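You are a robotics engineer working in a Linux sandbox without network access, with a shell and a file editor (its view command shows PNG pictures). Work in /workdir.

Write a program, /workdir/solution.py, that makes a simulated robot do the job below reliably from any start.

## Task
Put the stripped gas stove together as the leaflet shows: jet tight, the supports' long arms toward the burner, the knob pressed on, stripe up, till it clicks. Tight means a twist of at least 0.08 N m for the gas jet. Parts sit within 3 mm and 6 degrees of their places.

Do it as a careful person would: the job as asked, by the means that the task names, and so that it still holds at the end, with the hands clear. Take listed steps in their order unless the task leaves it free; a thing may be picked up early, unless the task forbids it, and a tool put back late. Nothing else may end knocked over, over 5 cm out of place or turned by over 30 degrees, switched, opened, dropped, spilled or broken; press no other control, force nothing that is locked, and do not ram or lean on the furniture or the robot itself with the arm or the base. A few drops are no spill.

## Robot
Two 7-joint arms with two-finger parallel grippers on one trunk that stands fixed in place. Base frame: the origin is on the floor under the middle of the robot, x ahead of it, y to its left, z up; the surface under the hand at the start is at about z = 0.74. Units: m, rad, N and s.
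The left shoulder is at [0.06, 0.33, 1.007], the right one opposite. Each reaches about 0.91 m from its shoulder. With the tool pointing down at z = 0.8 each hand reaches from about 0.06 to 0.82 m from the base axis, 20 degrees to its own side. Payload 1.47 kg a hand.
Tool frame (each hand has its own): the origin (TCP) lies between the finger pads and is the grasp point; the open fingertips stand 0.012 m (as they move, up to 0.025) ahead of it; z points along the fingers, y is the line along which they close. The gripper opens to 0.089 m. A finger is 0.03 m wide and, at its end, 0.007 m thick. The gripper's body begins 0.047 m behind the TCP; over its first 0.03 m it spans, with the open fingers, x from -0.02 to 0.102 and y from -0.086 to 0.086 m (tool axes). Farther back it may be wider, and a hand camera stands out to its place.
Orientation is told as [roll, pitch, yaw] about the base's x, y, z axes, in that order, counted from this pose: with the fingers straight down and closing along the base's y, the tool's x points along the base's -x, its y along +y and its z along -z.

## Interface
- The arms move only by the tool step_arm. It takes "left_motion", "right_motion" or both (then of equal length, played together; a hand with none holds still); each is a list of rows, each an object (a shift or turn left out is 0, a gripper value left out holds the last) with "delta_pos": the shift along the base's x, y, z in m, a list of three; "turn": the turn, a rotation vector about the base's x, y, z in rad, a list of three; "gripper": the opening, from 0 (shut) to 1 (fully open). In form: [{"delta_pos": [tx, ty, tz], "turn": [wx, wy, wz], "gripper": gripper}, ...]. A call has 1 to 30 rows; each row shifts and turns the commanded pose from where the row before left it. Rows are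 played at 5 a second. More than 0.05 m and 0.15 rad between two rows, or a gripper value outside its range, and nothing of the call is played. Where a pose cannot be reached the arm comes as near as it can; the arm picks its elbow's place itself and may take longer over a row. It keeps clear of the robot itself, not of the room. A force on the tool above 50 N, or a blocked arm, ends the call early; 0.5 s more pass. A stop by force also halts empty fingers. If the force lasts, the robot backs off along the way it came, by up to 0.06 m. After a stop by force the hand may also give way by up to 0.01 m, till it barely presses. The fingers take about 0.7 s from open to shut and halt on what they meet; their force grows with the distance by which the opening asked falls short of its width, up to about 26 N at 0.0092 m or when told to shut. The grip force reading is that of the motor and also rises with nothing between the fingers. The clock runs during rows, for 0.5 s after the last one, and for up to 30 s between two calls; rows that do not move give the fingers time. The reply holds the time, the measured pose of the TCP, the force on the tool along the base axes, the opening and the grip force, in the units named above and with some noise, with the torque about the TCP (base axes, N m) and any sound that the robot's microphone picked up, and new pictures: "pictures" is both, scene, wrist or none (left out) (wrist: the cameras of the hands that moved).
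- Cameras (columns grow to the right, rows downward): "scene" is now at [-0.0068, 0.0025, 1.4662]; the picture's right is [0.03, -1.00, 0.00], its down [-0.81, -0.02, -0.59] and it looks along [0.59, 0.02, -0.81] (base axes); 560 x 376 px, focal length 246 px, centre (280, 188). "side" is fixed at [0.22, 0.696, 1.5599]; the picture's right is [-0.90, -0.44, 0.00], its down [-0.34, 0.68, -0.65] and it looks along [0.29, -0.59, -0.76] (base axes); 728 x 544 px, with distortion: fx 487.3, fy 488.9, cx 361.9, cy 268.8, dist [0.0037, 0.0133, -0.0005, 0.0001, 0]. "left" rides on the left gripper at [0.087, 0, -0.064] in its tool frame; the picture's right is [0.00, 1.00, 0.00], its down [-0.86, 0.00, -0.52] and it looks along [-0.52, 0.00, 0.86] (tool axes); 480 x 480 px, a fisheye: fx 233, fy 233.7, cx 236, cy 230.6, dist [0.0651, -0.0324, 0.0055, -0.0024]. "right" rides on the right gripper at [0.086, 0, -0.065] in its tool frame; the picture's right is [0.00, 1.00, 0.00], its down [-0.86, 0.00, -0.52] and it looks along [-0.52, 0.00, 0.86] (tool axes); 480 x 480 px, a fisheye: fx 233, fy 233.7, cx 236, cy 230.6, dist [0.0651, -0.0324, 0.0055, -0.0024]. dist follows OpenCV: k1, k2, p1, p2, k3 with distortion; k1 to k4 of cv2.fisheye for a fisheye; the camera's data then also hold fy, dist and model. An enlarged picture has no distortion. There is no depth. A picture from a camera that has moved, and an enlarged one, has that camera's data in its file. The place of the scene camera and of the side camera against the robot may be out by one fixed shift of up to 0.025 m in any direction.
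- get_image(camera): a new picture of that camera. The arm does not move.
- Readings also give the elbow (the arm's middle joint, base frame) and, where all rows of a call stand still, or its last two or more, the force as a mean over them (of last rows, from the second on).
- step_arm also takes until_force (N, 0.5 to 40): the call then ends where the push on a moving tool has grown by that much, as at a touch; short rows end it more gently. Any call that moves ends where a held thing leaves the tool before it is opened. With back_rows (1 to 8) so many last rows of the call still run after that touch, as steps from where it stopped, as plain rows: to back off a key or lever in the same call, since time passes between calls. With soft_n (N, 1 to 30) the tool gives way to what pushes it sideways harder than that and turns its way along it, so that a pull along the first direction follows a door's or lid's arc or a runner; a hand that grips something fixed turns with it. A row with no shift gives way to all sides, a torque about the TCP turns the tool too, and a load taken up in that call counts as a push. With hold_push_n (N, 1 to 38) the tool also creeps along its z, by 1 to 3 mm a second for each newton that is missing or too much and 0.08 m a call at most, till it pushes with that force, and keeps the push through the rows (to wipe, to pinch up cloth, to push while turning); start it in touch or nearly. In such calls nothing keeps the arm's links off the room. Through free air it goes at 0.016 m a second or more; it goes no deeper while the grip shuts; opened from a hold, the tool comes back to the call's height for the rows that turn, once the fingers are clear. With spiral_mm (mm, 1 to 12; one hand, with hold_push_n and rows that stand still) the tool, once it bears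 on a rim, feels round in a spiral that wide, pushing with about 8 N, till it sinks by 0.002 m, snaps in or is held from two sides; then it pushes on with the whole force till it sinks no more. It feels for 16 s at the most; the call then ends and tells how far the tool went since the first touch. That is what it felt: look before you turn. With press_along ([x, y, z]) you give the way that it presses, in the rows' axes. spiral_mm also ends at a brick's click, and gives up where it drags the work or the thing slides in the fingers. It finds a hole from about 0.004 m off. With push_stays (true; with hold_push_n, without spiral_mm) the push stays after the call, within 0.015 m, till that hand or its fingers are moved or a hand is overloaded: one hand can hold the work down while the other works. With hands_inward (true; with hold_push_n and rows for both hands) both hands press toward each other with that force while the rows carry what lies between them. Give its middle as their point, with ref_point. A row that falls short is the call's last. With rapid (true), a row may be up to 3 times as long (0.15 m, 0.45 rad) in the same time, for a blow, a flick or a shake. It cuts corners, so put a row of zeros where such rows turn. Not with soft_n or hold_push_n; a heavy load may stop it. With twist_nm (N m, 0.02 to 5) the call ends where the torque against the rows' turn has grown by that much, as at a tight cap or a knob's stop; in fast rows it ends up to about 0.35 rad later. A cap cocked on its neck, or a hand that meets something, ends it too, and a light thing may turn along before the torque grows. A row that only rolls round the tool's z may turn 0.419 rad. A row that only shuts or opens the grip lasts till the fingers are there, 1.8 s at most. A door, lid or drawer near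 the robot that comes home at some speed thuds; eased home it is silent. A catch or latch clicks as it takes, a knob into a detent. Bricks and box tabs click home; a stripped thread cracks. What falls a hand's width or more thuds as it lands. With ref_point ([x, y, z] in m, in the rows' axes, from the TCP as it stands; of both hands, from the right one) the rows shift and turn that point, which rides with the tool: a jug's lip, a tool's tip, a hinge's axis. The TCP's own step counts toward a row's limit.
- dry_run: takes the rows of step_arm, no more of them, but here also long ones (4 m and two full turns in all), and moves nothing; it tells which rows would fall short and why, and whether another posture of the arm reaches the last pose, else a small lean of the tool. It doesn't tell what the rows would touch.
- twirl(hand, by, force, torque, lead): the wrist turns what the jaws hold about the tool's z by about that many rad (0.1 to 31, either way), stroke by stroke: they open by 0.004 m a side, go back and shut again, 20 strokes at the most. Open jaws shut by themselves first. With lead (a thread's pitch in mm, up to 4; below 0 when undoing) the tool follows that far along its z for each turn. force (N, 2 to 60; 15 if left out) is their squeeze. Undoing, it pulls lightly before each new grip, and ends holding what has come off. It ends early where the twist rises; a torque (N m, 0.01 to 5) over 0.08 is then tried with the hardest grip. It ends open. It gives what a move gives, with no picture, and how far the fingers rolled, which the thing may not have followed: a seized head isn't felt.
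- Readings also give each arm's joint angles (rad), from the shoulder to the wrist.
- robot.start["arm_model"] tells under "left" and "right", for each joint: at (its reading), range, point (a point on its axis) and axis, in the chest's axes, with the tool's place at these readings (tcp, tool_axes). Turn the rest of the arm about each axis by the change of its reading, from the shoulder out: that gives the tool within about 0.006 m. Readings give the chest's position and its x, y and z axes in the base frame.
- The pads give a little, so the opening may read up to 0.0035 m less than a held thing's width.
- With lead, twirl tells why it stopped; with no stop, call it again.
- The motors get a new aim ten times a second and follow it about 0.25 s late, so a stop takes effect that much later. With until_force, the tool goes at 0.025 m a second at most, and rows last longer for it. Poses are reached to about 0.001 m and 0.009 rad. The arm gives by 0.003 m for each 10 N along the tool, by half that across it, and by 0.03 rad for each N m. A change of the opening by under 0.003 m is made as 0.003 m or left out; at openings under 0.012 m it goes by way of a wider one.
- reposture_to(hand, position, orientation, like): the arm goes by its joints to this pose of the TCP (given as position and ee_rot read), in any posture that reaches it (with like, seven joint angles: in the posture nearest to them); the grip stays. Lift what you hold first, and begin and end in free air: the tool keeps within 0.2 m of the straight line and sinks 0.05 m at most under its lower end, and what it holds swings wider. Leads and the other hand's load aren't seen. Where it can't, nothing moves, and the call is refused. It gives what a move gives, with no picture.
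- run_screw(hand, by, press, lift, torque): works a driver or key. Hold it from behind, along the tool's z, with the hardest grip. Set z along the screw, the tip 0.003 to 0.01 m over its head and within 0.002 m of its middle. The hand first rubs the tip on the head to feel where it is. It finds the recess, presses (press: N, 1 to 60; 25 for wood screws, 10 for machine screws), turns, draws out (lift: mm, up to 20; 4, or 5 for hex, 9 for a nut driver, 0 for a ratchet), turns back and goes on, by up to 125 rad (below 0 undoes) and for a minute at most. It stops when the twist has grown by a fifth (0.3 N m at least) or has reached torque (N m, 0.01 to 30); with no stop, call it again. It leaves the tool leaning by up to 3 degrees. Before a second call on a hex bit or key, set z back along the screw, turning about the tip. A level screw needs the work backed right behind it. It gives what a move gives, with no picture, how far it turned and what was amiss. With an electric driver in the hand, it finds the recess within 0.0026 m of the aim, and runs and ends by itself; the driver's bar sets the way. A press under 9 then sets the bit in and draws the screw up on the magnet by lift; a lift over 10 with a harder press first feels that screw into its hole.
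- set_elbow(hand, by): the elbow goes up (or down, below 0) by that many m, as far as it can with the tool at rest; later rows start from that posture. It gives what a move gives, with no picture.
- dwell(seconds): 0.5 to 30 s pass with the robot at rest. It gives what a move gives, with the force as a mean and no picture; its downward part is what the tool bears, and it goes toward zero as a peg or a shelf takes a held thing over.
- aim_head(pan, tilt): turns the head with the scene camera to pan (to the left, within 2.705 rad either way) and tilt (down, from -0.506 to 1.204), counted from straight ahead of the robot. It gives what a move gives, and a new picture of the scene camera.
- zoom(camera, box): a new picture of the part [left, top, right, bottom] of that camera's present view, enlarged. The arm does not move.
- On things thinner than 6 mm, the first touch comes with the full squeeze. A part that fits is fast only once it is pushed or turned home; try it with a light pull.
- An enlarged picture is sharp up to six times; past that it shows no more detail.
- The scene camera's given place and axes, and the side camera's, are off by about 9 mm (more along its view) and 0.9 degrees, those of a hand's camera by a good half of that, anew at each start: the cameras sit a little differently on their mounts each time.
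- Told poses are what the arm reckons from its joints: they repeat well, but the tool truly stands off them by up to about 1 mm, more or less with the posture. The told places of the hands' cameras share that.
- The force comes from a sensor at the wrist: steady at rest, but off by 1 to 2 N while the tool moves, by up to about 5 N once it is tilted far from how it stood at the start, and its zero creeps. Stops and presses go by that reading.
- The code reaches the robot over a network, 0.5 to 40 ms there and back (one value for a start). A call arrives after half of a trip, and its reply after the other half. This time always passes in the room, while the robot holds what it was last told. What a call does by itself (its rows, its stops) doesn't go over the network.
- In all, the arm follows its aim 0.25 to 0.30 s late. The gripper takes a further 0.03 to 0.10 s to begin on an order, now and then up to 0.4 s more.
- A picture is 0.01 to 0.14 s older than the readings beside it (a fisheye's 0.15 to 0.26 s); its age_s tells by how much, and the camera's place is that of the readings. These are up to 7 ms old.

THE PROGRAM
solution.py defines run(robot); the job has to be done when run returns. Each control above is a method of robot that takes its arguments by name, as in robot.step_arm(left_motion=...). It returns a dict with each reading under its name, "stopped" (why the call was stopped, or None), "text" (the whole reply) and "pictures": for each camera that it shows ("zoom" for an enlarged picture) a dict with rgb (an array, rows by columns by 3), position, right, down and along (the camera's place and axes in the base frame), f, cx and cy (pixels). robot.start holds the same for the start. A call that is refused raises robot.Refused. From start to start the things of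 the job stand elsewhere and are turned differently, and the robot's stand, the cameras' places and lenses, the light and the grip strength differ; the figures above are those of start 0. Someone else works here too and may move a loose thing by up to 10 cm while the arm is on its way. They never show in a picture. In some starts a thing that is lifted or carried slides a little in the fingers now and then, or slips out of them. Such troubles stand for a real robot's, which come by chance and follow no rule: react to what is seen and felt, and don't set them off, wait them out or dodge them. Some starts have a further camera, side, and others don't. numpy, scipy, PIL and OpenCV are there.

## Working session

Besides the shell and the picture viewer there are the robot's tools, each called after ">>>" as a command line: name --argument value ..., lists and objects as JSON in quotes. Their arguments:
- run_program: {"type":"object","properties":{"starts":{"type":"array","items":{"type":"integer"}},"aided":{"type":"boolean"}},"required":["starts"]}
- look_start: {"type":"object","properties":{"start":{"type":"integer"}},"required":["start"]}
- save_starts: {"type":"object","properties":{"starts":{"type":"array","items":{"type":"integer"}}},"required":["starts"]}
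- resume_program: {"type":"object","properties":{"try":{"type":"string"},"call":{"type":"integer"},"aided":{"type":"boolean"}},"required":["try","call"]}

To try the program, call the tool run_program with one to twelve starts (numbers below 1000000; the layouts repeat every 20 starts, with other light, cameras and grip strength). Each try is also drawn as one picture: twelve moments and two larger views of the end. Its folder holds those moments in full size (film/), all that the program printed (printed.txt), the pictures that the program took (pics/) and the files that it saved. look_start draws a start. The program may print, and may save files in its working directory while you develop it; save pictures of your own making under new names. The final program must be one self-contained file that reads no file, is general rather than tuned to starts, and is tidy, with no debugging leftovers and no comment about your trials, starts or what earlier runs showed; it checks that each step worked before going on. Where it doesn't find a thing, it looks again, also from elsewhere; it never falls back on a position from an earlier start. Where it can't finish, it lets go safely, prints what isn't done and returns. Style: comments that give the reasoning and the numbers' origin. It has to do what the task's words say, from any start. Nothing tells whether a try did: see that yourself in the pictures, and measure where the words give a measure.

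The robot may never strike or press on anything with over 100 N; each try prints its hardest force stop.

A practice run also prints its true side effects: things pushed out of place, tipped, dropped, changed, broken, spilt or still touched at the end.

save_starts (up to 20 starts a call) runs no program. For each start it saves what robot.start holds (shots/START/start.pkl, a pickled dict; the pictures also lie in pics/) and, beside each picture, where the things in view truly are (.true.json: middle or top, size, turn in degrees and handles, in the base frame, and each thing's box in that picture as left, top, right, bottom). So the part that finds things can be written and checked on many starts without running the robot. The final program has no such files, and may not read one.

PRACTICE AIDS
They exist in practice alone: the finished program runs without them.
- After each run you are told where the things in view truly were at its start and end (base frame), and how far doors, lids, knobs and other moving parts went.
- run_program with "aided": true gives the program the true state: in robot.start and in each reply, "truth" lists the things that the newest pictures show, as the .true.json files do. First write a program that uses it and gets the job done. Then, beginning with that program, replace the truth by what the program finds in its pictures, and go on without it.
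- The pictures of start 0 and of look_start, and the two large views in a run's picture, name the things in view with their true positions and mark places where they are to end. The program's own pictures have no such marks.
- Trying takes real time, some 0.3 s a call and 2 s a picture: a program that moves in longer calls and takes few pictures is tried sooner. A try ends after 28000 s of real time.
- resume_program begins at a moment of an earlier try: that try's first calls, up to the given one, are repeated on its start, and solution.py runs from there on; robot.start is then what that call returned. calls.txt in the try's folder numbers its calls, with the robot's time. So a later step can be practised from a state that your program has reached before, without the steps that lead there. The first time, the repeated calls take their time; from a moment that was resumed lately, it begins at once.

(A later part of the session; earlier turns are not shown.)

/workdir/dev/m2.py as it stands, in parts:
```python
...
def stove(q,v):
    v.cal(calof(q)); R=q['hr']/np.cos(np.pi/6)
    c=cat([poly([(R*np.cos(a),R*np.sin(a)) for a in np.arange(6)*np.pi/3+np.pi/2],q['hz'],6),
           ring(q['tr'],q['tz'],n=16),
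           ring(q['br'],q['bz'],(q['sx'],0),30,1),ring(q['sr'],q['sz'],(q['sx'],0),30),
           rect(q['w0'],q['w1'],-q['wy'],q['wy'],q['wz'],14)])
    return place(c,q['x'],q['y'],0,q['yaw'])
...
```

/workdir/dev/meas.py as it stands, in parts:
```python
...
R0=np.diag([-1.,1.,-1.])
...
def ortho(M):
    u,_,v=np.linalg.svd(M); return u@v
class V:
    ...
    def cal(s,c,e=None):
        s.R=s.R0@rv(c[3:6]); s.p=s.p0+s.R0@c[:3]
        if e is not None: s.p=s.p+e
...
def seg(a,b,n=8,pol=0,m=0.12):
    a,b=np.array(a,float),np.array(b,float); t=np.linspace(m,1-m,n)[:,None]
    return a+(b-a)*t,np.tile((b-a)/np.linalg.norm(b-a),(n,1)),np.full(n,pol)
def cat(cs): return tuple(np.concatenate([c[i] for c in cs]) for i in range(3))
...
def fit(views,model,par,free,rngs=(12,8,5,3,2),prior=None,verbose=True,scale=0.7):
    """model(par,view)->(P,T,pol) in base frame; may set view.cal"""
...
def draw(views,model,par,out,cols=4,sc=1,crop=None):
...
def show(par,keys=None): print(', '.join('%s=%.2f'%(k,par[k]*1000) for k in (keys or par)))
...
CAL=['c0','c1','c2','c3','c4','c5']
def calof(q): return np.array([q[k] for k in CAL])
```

```bash
cd /workdir; cat >> dev/meas.py <<'EOF'
NOMR=ortho(np.array([[0,1,0],[-0.8560,0,-0.5170],[-0.5170,0,0.8560]]).T); NOMP=np.array([0.0863,0,-0.0654])
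def VT(path,tool=False):
    "view posed by the TCP reading and the nominal mount; tool=True: in the tool frame"
    v=V(path); h=v.hand; r=v.d['read']
    v.Rt=Rot.from_euler('xyz',r[h+'_ee_rot']).as_matrix()@R0; v.pt=np.array(r[h+'_position']); v.open=r[h+'_opening']
    if tool: v.R0,v.p0=NOMR,NOMP
    else: v.R0=v.Rt@NOMR; v.p0=v.pt+v.Rt@NOMP
    v.R,v.p=v.R0,v.p0; v.tool=tool
    return v
def views(pat,tool=False): return [VT(f[:-4],tool) for f in sorted(glob.glob(pat+'.png'))]
EOF
cat > dev/m4.py <<'EOF'
import sys; sys.path.insert(0,'/workdir/dev')
from m2 import *
def fing(q,v):
    v.cal(calof(q)); h=0.0444; cs=[]
    for s in (-1,1):
        c=[seg([0.015,s*(h+q['t1']),q['zt']-0.001],[0.015,s*(h+q['t1']),q['zt']-0.016],10,s,0.02),
           seg([0.015,s*(h+0.003),q['zt']],[0.015,s*(h+0.006),q['zt']],4,s,0.02),
           seg([-0.010,s*(h+0.0003),q['zp']],[0.010,s*(h+0.0003),q['zp']],10,s,0.02),
           seg([q['xp'],s*(h+0.0003),-0.028],[q['xp'],s*(h+0.0003),0.006],16,s,0.02),
           seg([0.008,s*(h+q['t2']),-0.004],[0.008,s*(h+q['t2']),-0.022],10,s,0.02)]
        cs+=c
    P,T,p=cat(cs); return P,T,p*0
if __name__=='__main__':
  out={}
  for s in (8,14,19,15):
    d=f'/workdir/runs/007_start{s}/'; st=pickle.load(open(d+'start.pkl','rb')); T={t['name']:t for t in st['truth']}
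    vs=views(d+'st_*'); ws=views(d+'sw_*')
    S=np.array(T['stripped gas stove']['centre']); 
    q=dict(zip(CAL,np.zeros(6))); q.update(x=S[0]+0.0058,y=S[1]+0.021,yaw=-np.pi/2,hr=0.0121,hz=0.771,tr=0.002,tz=0.780,br=0.0065,bz=0.7808,sr=0.0102,sz=0.7822,sx=0.041,w0=-0.103,w1=0.103,wy=0.103,wz=0.818)
    q=fit(ws,stove,q,CAL,rngs=(16,10,6,4),prior={k:(0,0.005) for k in CAL})
    q=fit(vs+ws,stove,q,CAL+['x','y'],rngs=(6,4))
    q=fit(vs+ws,stove,q,[k for k in q],rngs=(3,2)); show(q); out[s,'left']=calof(q)
    if s==8:
        fs=views(d+'fin_left_0*',True); q.update(t1=0.007,zt=0.012,zp=0.0115,xp=-0.014,t2=0.013)
        draw(fs,fing,q,'/workdir/view/m.png',2,2)
  pickle.dump(out,open('/workdir/dev/cal0.pkl','wb'))
EOF
export OMP_NUM_THREADS=1; time python3 dev/m4.py
```

```text
n 2366 of 2520 med |e| 0.47 px
n 3998 of 5040 med |e| 0.54 px
n 3882 of 5040 med |e| 0.45 px
c0=-0.56, c1=0.06, c2=-2.52, c3=6.13, c4=4.35, c5=-4.09, x=486.83, y=161.02, yaw=-1567.49, hr=12.17, hz=770.44, tr=1.95, tz=779.39, br=6.51, bz=780.32, sr=10.24, sz=781.61, sx=40.99, w0=-103.22, w1=103.21, wy=103.23, wz=818.04
n 2354 of 2520 med |e| 0.60 px
n 3895 of 5040 med |e| 0.65 px
n 3745 of 5040 med |e| 0.46 px
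c0=-0.77, c1=-5.38, c2=-1.34, c3=2.67, c4=-1.94, c5=-1.94, x=536.88, y=161.35, yaw=-1570.64, hr=12.24, hz=769.81, tr=1.96, tz=778.69, br=6.52, bz=779.69, sr=10.24, sz=780.99, sx=41.11, w0=-103.32, w1=103.41, wy=103.39, wz=817.49
n 2358 of 2520 med |e| 0.70 px
n 3954 of 5040 med |e| 0.59 px
n 3853 of 5040 med |e| 0.44 px
c0=-2.53, c1=0.37, c2=3.27, c3=-1.67, c4=2.90, c5=-2.69, x=537.70, y=111.06, yaw=-1569.40, hr=12.22, hz=770.43, tr=1.95, tz=779.45, br=6.56, bz=780.40, sr=10.33, sz=781.68, sx=41.24, w0=-103.83, w1=103.81, wy=103.87, wz=818.18
n 2350 of 2520 med |e| 0.72 px
n 3940 of 5040 med |e| 0.76 px
n 3750 of 5040 med |e| 0.55 px
c0=1.42, c1=1.76, c2=-9.90, c3=-4.73, c4=4.79, c5=-11.13, x=436.92, y=211.55, yaw=-1557.47, hr=12.34, hz=770.31, tr=1.97, tz=779.54, br=6.61, bz=780.13, sr=10.27, sz=781.88, sx=41.53, w0=-104.46, w1=104.38, wy=104.74, wz=818.43
real	0m20.178s
user	0m19.672s
sys	0m0.343s
```

View /workdir/view/m.png

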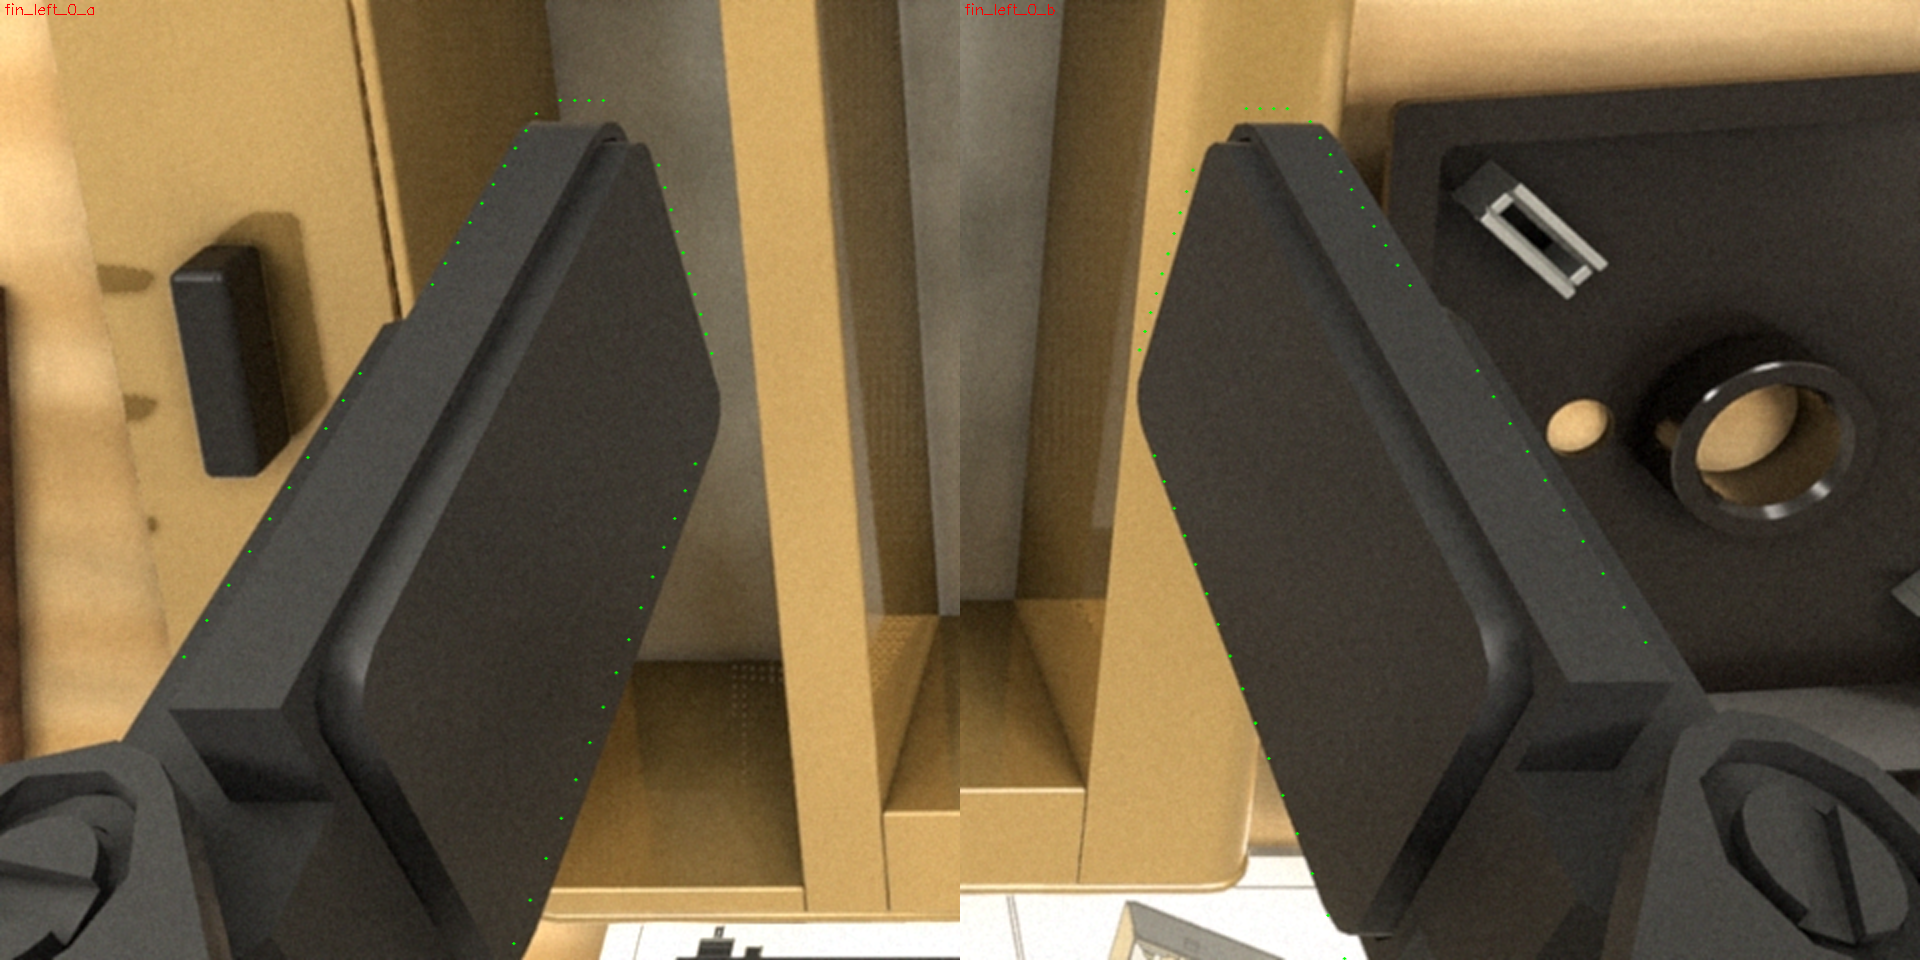

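```bash
cd /workdir; cat > dev/m5.py <<'EOF'
import sys; sys.path.insert(0,'/workdir/dev')
from m2 import *
import meas
def fingm(q):
    h=0.0444; cs=[]
    for s in (-1,1):
        cs+=[seg([0.015,s*(h+q['t1']),0.008],[0.015,s*(h+q['t1']),-0.004],10,s,0.02),
           seg([0.015,s*(h+0.003),q['zt']],[0.015,s*(h+0.006),q['zt']],5,s,0.02),
           seg([-0.009,s*(h+0.0003),q['zp']],[0.009,s*(h+0.0003),q['zp']],12,s,0.02),
           seg([q['xp'],s*(h+0.0003),-0.024],[q['xp'],s*(h+0.0003),0.005],18,s,0.02),
           seg([0.008,s*(h+q['t2']),-0.004],[0.008,s*(h+q['t2']),-0.022],12,s,0.02)]
    P,T,p=cat(cs); return P,T,p*0
cal0=pickle.load(open('/workdir/dev/cal0.pkl','rb'))
def model(q,v):
    meas.OFF=q['off']*1000
    sub={k:q[k+v.key] for k in CAL}
    if v.tool: v.cal(calof(sub)); return fingm(q)
    sub.update({k:q[k+v.key] for k in('x','y','yaw')}); return stove({**q,**sub},v)
if __name__=='__main__':
    q=dict(off=0.0005,t1=0.0068,zt=0.0105,zp=0.011,xp=-0.0145,t2=0.0135,hr=0.0121,hz=0.7704,tr=0.002,tz=0.7794,br=0.0065,bz=0.7803,sr=0.0102,sz=0.7816,sx=0.041,w0=-0.103,w1=0.103,wy=0.103,wz=0.818)
    G=list(q); F=[];Sv=[]
    for s in (8,14,19,15):
        d=f'/workdir/runs/007_start{s}/'; st=pickle.load(open(d+'start.pkl','rb')); T={t['name']:t for t in st['truth']}
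        S=np.array(T['stripped gas stove']['centre']); key='L%d'%s
        q.update({k+key:c for k,c in zip(CAL,cal0[s,'left'])}); q.update({'x'+key:S[0]+0.0058,'y'+key:S[1]+0.021,'yaw'+key:-np.pi/2})
        fs=views(d+'fin_left*',True); vs=views(d+'st_*')[::2]+views(d+'sw_*')
        for v in fs+vs: v.key=key
        q=fit(fs,model,q,[k+key for k in CAL],rngs=(25,15,8,5),prior={k+key:(q[k+key],0.003) for k in CAL})
        q=fit(vs,model,q,[k+key for k in ('x','y','yaw')],rngs=(8,5))
        F+=fs; Sv+=vs
    q=fit(F,model,q,['t1','zt','zp','xp','t2'],rngs=(8,5))
    show(q)
    q=fit(F+Sv,model,q,list(q),rngs=(4,3)); show(q)
    pickle.dump(q,open('/workdir/dev/q5.pkl','wb'))
    draw(F[::4]+F[1::4],model,q,'/workdir/view/m.png',4,1)
    for key in ('L8','L14','L19','L15'):
        for k in (0,2):
            fs=[v for v in F if v.key==key][k:k+2]
            p=fit(fs,model,q,[k+key for k in CAL],rngs=(3,2),scale=0.3); show(p,[k+key for k in CAL])
EOF
export OMP_NUM_THREADS=1; time python3 dev/m5.py
```

```text
n 230 of 456 med |e| 1.48 px
n 2412 of 3864 med |e| 1.79 px
n 226 of 456 med |e| 1.32 px
n 2294 of 3864 med |e| 2.10 px
n 213 of 456 med |e| 1.26 px
n 2321 of 3864 med |e| 1.68 px
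n 230 of 456 med |e| 1.50 px
n 1855 of 3864 med |e| 1.99 px
n 894 of 1824 med |e| 0.56 px
off=0.50, t1=6.99, zt=9.56, zp=11.07, xp=-15.95, t2=13.48, hr=12.10, hz=770.40, tr=2.00, tz=779.40, br=6.50, bz=780.30, sr=10.20, sz=781.60, sx=41.00, w0=-103.00, w1=103.00, wy=103.00, wz=818.00, c0L8=-0.52, c1L8=-2.08, c2L8=-0.56, c3L8=-21.16, c4L8=3.62, c5L8=2.07, xL8=486.83, yL8=161.00, yawL8=-1570.63, c0L14=-0.75, c1L14=-6.78, c2L14=0.47, c3L14=-19.28, c4L14=-2.89, c5L14=-0.11, xL14=536.79, yL14=161.28, yawL14=-1572.83, c0L19=-2.46, c1L19=-1.00, c2L19=6.14, c3L19=-26.98, c4L19=1.77, c5L19=0.37, xL19=536.72, yL19=111.24, yawL19=-1564.44, c0L15=1.83, c1L15=-1.69, c2L15=-4.48, c3L15=-40.04, c4L15=4.52, c5L15=0.47, xL15=436.95, yL15=211.36, yawL15=-1567.43
n 8080 of 17280 med |e| 0.94 px
off=0.50, t1=8.51, zt=6.20, zp=5.54, xp=-13.90, t2=14.91, hr=12.67, hz=769.10, tr=2.31, tz=779.01, br=6.82, bz=779.99, sr=10.38, sz=781.64, sx=41.98, w0=-104.45, w1=104.55, wy=104.49, wz=821.46, c0L8=-0.51, c1L8=-0.13, c2L8=-6.81, c3L8=-11.54, c4L8=3.38, c5L8=1.58, xL8=486.92, yL8=161.15, yawL8=-1571.70, c0L14=-0.74, c1L14=-4.64, c2L14=-5.97, c3L14=-7.05, c4L14=-3.09, c5L14=-0.69, xL14=536.98, yL14=161.53, yawL14=-1574.56, c0L19=-2.47, c1L19=0.98, c2L19=-0.05, c3L19=-16.60, c4L19=1.52, c5L19=-0.05, xL19=537.08, yL19=111.40, yawL19=-1565.32, c0L15=2.01, c1L15=0.86, c2L15=-10.93, c3L15=-25.39, c4L15=2.91, c5L15=-1.19, xL15=437.09, yL15=211.69, yawL15=-1567.42
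n 110 of 228 med |e| 0.26 px
c0L8=-0.35, c1L8=0.79, c2L8=-7.28, c3L8=-2.05, c4L8=2.47, c5L8=2.38
n 110 of 228 med |e| 0.27 px
c0L8=-0.68, c1L8=0.89, c2L8=-7.20, c3L8=-1.37, c4L8=4.61, c5L8=1.17
n 109 of 228 med |e| 0.16 px
c0L14=-0.91, c1L14=-4.13, c2L14=-6.28, c3L14=-1.87, c4L14=-1.81, c5L14=-1.06
n 109 of 228 med |e| 0.17 px
c0L14=-1.11, c1L14=-4.06, c2L14=-6.22, c3L14=-1.22, c4L14=-0.55, c5L14=-1.61
n 106 of 228 med |e| 0.30 px
c0L19=-2.78, c1L19=1.96, c2L19=-0.52, c3L19=-6.11, c4L19=4.02, c5L19=-0.68
n 102 of 228 med |e| 0.32 px
c0L19=-2.41, c1L19=1.80, c2L19=-0.44, c3L19=-7.66, c4L19=1.17, c5L19=0.15
n 110 of 228 med |e| 0.24 px
c0L15=1.93, c1L15=1.95, c2L15=-11.42, c3L15=-14.90, c4L15=3.41, c5L15=-1.22
n 111 of 228 med |e| 0.22 px
c0L15=2.03, c1L15=2.02, c2L15=-11.39, c3L15=-14.28, c4L15=2.96, c5L15=-0.96
real	0m49.770s
user	0m48.840s
sys	0m0.647s
```

```bash
cd /workdir; ls; ls dev runs; cat dev/xlib.py; cat dev/meas.py
```

```text
dev
pics
runs
shots
solution.py
start0
truth_all.txt
view
dev:
cal0.pkl
e1.py
e2.py
e3.py
e4.py
e5.py
m1.py
m2.py
m3.py
m4.py
m5.py
meas.py
mont.py
q5.pkl
xlib.py

runs:
002_start1
003_start17
004_start3
005_start3
006_start3
007_start14
007_start15
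007_start19
007_start8
import numpy as np, cv2, json, pickle, math, time
from scipy.spatial.transform import Rotation as Rot
R0=np.diag([-1.,1.,-1.])
def rotof(rpy): return Rot.from_euler('xyz',rpy).as_matrix()@R0
def rpyof(R): return Rot.from_matrix(R@R0.T).as_euler('xyz')
def Rz(a): return Rot.from_rotvec([0,0,a]).as_matrix()
def Ry(a): return Rot.from_rotvec([0,a,0]).as_matrix()
def Rx(a): return Rot.from_rotvec([a,0,0]).as_matrix()
class X:
    def __init__(s,robot):
        s.r=robot; s.last=robot.start; s.n=0
    def pose(s,h): return np.array(s.last[h+'_position']),rotof(s.last[h+'_ee_rot'])
    def rows(s,h,p,R=None,g=None,step=0.045,ang=0.14):
        p0,Ra=s.pose(h)
        if R is None: R=Ra
        d=np.array(p)-p0; w=Rot.from_matrix(R@Ra.T).as_rotvec()
        n=int(max(1,math.ceil(np.linalg.norm(d)/step),math.ceil(np.linalg.norm(w)/ang)))
        rows=[{'delta_pos':list(map(float,d/n)),'turn':list(map(float,w/n))} for _ in range(n)]
        if g is not None:
            for r in rows: r['gripper']=g
        return rows
    def go(s,h,p,R=None,g=None,step=0.045,ang=0.14,**kw):
        rows=s.rows(h,p,R,g,step,ang)
        for i in range(0,len(rows),30):
            s.last=s.r.step_arm(**{h+'_motion':rows[i:i+30]},**kw)
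            if s.last['stopped']: print('STOP',s.last['stopped']); break
        return s.last
    def save(s,name,pic):
        cv2.imwrite(name+'.png',pic['rgb'][...,::-1])
        json.dump({k:(v.tolist() if hasattr(v,'tolist') else v) for k,v in pic.items() if k!='rgb'},open(name+'.json','w'))
    def img(s,cam,name):
        r=s.r.get_image(camera=cam); s.save(name,r['pictures'][cam]); return r
    def zoom(s,cam,box,name):
        r=s.r.zoom(camera=cam,box=[int(b) for b in box]); s.save(name,r['pictures']['zoom']); return r
def project(pic,P):
    P=np.atleast_2d(P)-pic['position']
    x,y,z=P@pic['right'],P@pic['down'],P@pic['along']
    if pic.get('model')=='fisheye':
        r=np.hypot(x,y); th=np.arctan2(r,z); k=pic['dist']
        td=th*(1+k[0]*th**2+k[1]*th**4+k[2]*th**6+k[3]*th**8)
        s=td/np.maximum(r,1e-12)
        return np.stack([pic['cx']+pic['f']*x*s,pic['cy']+pic['fy']*y*s],1)
    return np.stack([pic['cx']+pic['f']*x/z,pic['cy']+pic.get('fy',pic['f'])*y/z],1)
def zoomat(x,cam,P,half,name,pic=None):
    if pic is None: pic=x.r.get_image(camera=cam)['pictures'][cam]
    u=project(pic,P)[0]
    H,W=pic['rgb'].shape[:2]
    a=int(np.clip(u[0]-half,0,W-2*half)); b=int(np.clip(u[1]-half,0,H-2*half))
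    x.zoom(cam,[a,b,a+2*half,b+2*half],name)
    return pic
CAMP=np.array([0.087,0,-0.064]); CAMA=np.array([-0.52,0,0.855])
def lookpose(P,dist,R):
    "tool position so that the hand camera looks at P from dist"
    return np.array(P)-R@(CAMP+CAMA*dist)
def truth(robot):
    T={}
    for t in robot.start['truth']: T.setdefault(t['name'],[]).append(t)
    return T
def yp(yaw,pitch): return Rz(yaw)@Ry(pitch)@R0
class Y(X):
    "keeps an unwrapped yaw for each hand and the commanded pose"
    def __init__(s,robot):
        X.__init__(s,robot); s.cmd={h:[np.array(robot.start[h+'_position']),0.,0.] for h in('left','right')}
        s.pic={h:robot.start['pictures'][h] for h in('left','right')}
    def to(s,h,p,yaw=None,pitch=None,g=None,step=0.045,**kw):
        p0,y0,t0=s.cmd[h]; p=np.array(p,float)
        yaw=y0 if yaw is None else yaw; pitch=t0 if pitch is None else pitch
        n=int(max(1,math.ceil(np.linalg.norm(p-p0)/step),math.ceil(math.hypot(yaw-y0,pitch-t0)/0.14)))
        rows=[]
        for i in range(n):
            a,b=i/n,(i+1)/n
            w=Rot.from_matrix(yp(y0+(yaw-y0)*b,t0+(pitch-t0)*b)@yp(y0+(yaw-y0)*a,t0+(pitch-t0)*a).T).as_rotvec()
            rows.append({'delta_pos':list(map(float,(p-p0)/n)),'turn':list(map(float,w))})
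            if g is not None: rows[-1]['gripper']=g
        for i in range(0,len(rows),30):
            s.last=s.r.step_arm(**{h+'_motion':rows[i:i+30]},**kw)
            if s.last['stopped']: print('STOP',s.last['stopped']); break
        s.cmd[h]=[p,yaw,pitch]
        e=np.linalg.norm(np.array(s.last[h+'_position'])-p)
        if e>0.003: print('short',h,p,yaw,pitch,s.last[h+'_position'],s.last[h+'_ee_rot'],s.last[h+'_joint angles'])
        return s.last
    def box(s,h,P,half):
        "box round base point P for hand h, from the told mount"
        st=s.r.start; p0=np.array(st[h+'_position']); Ra=rotof(st[h+'_ee_rot']); p1,Rb=s.pose(h)
        Q=p0+Ra@Rb.T@(np.array(P)-p1)
        u=project(st['pictures'][h],Q)[0]
        a=int(np.clip(u[0]-half,0,480-2*half)); b=int(np.clip(u[1]-half,0,480-2*half))
        return [a,b,a+2*half,b+2*half]
    def shot(s,h,P,half,name):
        r=s.r.zoom(camera=h,box=s.box(h,P,half)); pic=dict(r['pictures']['zoom'])
        pic['hand']=h; pic['read']={k:v for k,v in s.last.items() if k.startswith(h)}
        s.save(name,pic); return pic
    def look(s,h,P,dist,yaw,pitch,name,half=45):
        s.to(h,lookpose(P,dist,yp(yaw,pitch)),yaw,pitch)
        s.last=s.r.dwell(seconds=0.5)
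        return s.shot(h,P,half,name)
    def fingers(s,h,tag):
        for nm,b in (('a',[85,265,185,365]),('b',[295,265,395,365])):
            pic=dict(s.r.zoom(camera=h,box=b)['pictures']['zoom']); pic['hand']=h; pic['read']={k:v for k,v in s.last.items() if k.startswith(h)}
            s.save('fin_%s_%s_%s'%(h,tag,nm),pic)
def savestart(robot):
    pickle.dump(dict(robot.start),open('start.pkl','wb'))
"offline measuring tools"
import numpy as np, cv2, json, pickle, glob, os
from scipy.spatial.transform import Rotation as Rot
from scipy.optimize import least_squares
R0=np.diag([-1.,1.,-1.])
def Rz(a): return Rot.from_rotvec([0,0,a]).as_matrix()
def rv(w): return Rot.from_rotvec(w).as_matrix()
def ortho(M):
    u,_,v=np.linalg.svd(M); return u@v
class V:
    def __init__(s,path,st=None):
        s.name=os.path.basename(path); d=json.load(open(path+'.json')); s.d=d
        s.bgr=cv2.imread(path+'.png'); s.hand=d.get('hand')
        s.R0=ortho(np.array([d['right'],d['down'],d['along']]).T); s.p0=np.array(d['position'])
        s.R,s.p=s.R0,s.p0
        s.f,s.fy,s.cx,s.cy=d['f'],d.get('fy',d['f']),d['cx'],d['cy']; s.k=d.get('dist') if d.get('model')=='fisheye' else None
        g=cv2.GaussianBlur(s.bgr.astype(np.float32),(0,0),0.7)
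        s.gx=cv2.Scharr(g,-1,1,0)/32; s.gy=cv2.Scharr(g,-1,0,1)/32
    def cal(s,c,e=None):
        s.R=s.R0@rv(c[3:6]); s.p=s.p0+s.R0@c[:3]
        if e is not None: s.p=s.p+e
    def proj(s,P):
        q=(np.atleast_2d(P)-s.p)@s.R
        if s.k is None: return np.stack([s.cx+s.f*q[:,0]/q[:,2],s.cy+s.fy*q[:,1]/q[:,2]],1)-OFF
        r=np.hypot(q[:,0],q[:,1]); th=np.arctan2(r,q[:,2]); k=s.k
        m=th*(1+k[0]*th**2+k[1]*th**4+k[2]*th**6+k[3]*th**8)/np.maximum(r,1e-12)
        return np.stack([s.cx+s.f*q[:,0]*m,s.cy+s.fy*q[:,1]*m],1)-OFF
    def ray(s,u):
        u=np.atleast_2d(u)+OFF
        d=np.stack([(u[:,0]-s.cx)/s.f,(u[:,1]-s.cy)/s.fy,np.ones(len(u))],1)
        return d@s.R.T
    def hit(s,u,z):
        d=s.ray(u); return s.p+d*((z-s.p[2])/d[:,2])[:,None]
    def edges(s,P,T,rng,pol=None,thr=2.0):
        u=s.proj(P); t=s.proj(P+T*1e-4)-u; t/=np.linalg.norm(t,axis=1)[:,None]+1e-12
        n=np.stack([-t[:,1],t[:,0]],1)
        d=np.arange(-rng-0.5,rng+0.51,0.5)
        X=(u[:,None,:]+n[:,None,:]*d[None,:,None]).astype(np.float32)
        gx=cv2.remap(s.gx,X[...,0],X[...,1],cv2.INTER_LINEAR); gy=cv2.remap(s.gy,X[...,0],X[...,1],cv2.INTER_LINEAR)
        g=gx*n[:,None,0,None]+gy*n[:,None,1,None]; gt=gx*t[:,None,0,None]+gy*t[:,None,1,None]
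        m=np.linalg.norm(g,axis=2); mt=np.linalg.norm(gt,axis=2)
        pk=(m[:,1:-1]>=m[:,:-2])&(m[:,1:-1]>m[:,2:])&(m[:,1:-1]>thr)&(m[:,1:-1]>1.5*mt[:,1:-1])
        if pol is not None: pk&=(g.sum(2)[:,1:-1]*pol[:,None]>=0)
        sc=pk*np.sqrt(m[:,1:-1])*np.exp(-(d[1:-1]/rng)**2*1.5)
        j=sc.argmax(1); i=np.arange(len(P)); ok=sc[i,j]>0
        a,b,c=m[i,j],m[i,j+1],m[i,j+2]
        off=d[j+1]+0.25*(a-c)/np.minimum(a-2*b+c,-1e-6)
        ok&=(u>2).all(1)&(u<477).all(1)
        return u+n*off[:,None],n,ok,b
OFF=0.0
def ring(r,z,c=(0,0),n=40,pol=0,a0=0,a1=2*np.pi):
    a=a0+(np.arange(n)+0.5)*(a1-a0)/n
    return np.stack([c[0]+r*np.cos(a),c[1]+r*np.sin(a),z+0*a],1),np.stack([-np.sin(a),np.cos(a),0*a],1),np.full(n,pol)
def seg(a,b,n=8,pol=0,m=0.12):
    a,b=np.array(a,float),np.array(b,float); t=np.linspace(m,1-m,n)[:,None]
    return a+(b-a)*t,np.tile((b-a)/np.linalg.norm(b-a),(n,1)),np.full(n,pol)
def cat(cs): return tuple(np.concatenate([c[i] for c in cs]) for i in range(3))
def poly(pts,z,n=8,pol=0,m=0.12):
    return cat([seg([*pts[i],z],[*pts[(i+1)%len(pts)],z],n,pol,m) for i in range(len(pts))])
def rect(x0,x1,y0,y1,z,n=8,pol=0,m=0.12): return poly([(x0,y0),(x1,y0),(x1,y1),(x0,y1)],z,n,pol,m)
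def fit(views,model,par,free,rngs=(12,8,5,3,2),prior=None,verbose=True,scale=0.7):
    """model(par,view)->(P,T,pol) in base frame; may set view.cal"""
    par=dict(par); x0=np.array([par[k] for k in free],float)
    for rng in rngs:
        obs=[]
        for v in views:
            P,T,pol=model(par,v); obs.append(v.edges(P,T,rng,pol))
        def res(x):
            q=dict(par); q.update(zip(free,x)); o=[]
            for v,(u,n,ok,m) in zip(views,obs):
                P=model(q,v)[0]; o.append(((v.proj(P)-u)*n).sum(1)[ok])
            if prior: o.append(np.array([(q[k]-m)/s for k,(m,s) in prior.items()]))
            return np.concatenate(o)
        r=least_squares(res,[par[k] for k in free],loss='cauchy',f_scale=max(scale,rng/4),x_scale=1e-3,max_nfev=15)
        par.update(zip(free,r.x))
    e=res(r.x)
    if verbose: print('n',len(e),'of',sum(len(o[2]) for o in obs),'med |e| %.2f px'%np.median(np.abs(e)))
    return par
def draw(views,model,par,out,cols=4,sc=1,crop=None):
    ims=[]
    for v in views:
        P=model(par,v)[0]; u=v.proj(P)
        im=cv2.resize(v.bgr,None,fx=sc,fy=sc,interpolation=cv2.INTER_CUBIC)
        for q in u:
            if np.abs(q).max()<5000: cv2.circle(im,tuple(int(round(((a+0.5)*sc-0.5)*16)) for a in q),16,(0,255,0),-1,cv2.LINE_AA,4)
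        cv2.putText(im,v.name,(4,14),0,0.5,(0,0,255),1); ims.append(im)
    while len(ims)%cols: ims.append(ims[0]*0)
    cv2.imwrite(out,np.vstack([np.hstack(ims[r:r+cols]) for r in range(0,len(ims),cols)]))
def show(par,keys=None): print(', '.join('%s=%.2f'%(k,par[k]*1000) for k in (keys or par)))
def place(c,x,y,z,yaw):
    R=Rz(yaw); return c[0]@R.T+[x,y,z],c[1]@R.T,c[2]
CAL=['c0','c1','c2','c3','c4','c5']
def calof(q): return np.array([q[k] for k in CAL])
NOMR=ortho(np.array([[0,1,0],[-0.8560,0,-0.5170],[-0.5170,0,0.8560]]).T); NOMP=np.array([0.0863,0,-0.0654])
def VT(path,tool=False):
    "view posed by the TCP reading and the nominal mount; tool=True: in the tool frame"
    v=V(path); h=v.hand; r=v.d['read']
    v.Rt=Rot.from_euler('xyz',r[h+'_ee_rot']).as_matrix()@R0; v.pt=np.array(r[h+'_position']); v.open=r[h+'_opening']
    if tool: v.R0,v.p0=NOMR,NOMP
    else: v.R0=v.Rt@NOMR; v.p0=v.pt+v.Rt@NOMP
    v.R,v.p=v.R0,v.p0; v.tool=tool
    return v
def views(pat,tool=False): return [VT(f[:-4],tool) for f in sorted(glob.glob(pat+'.png'))]
```

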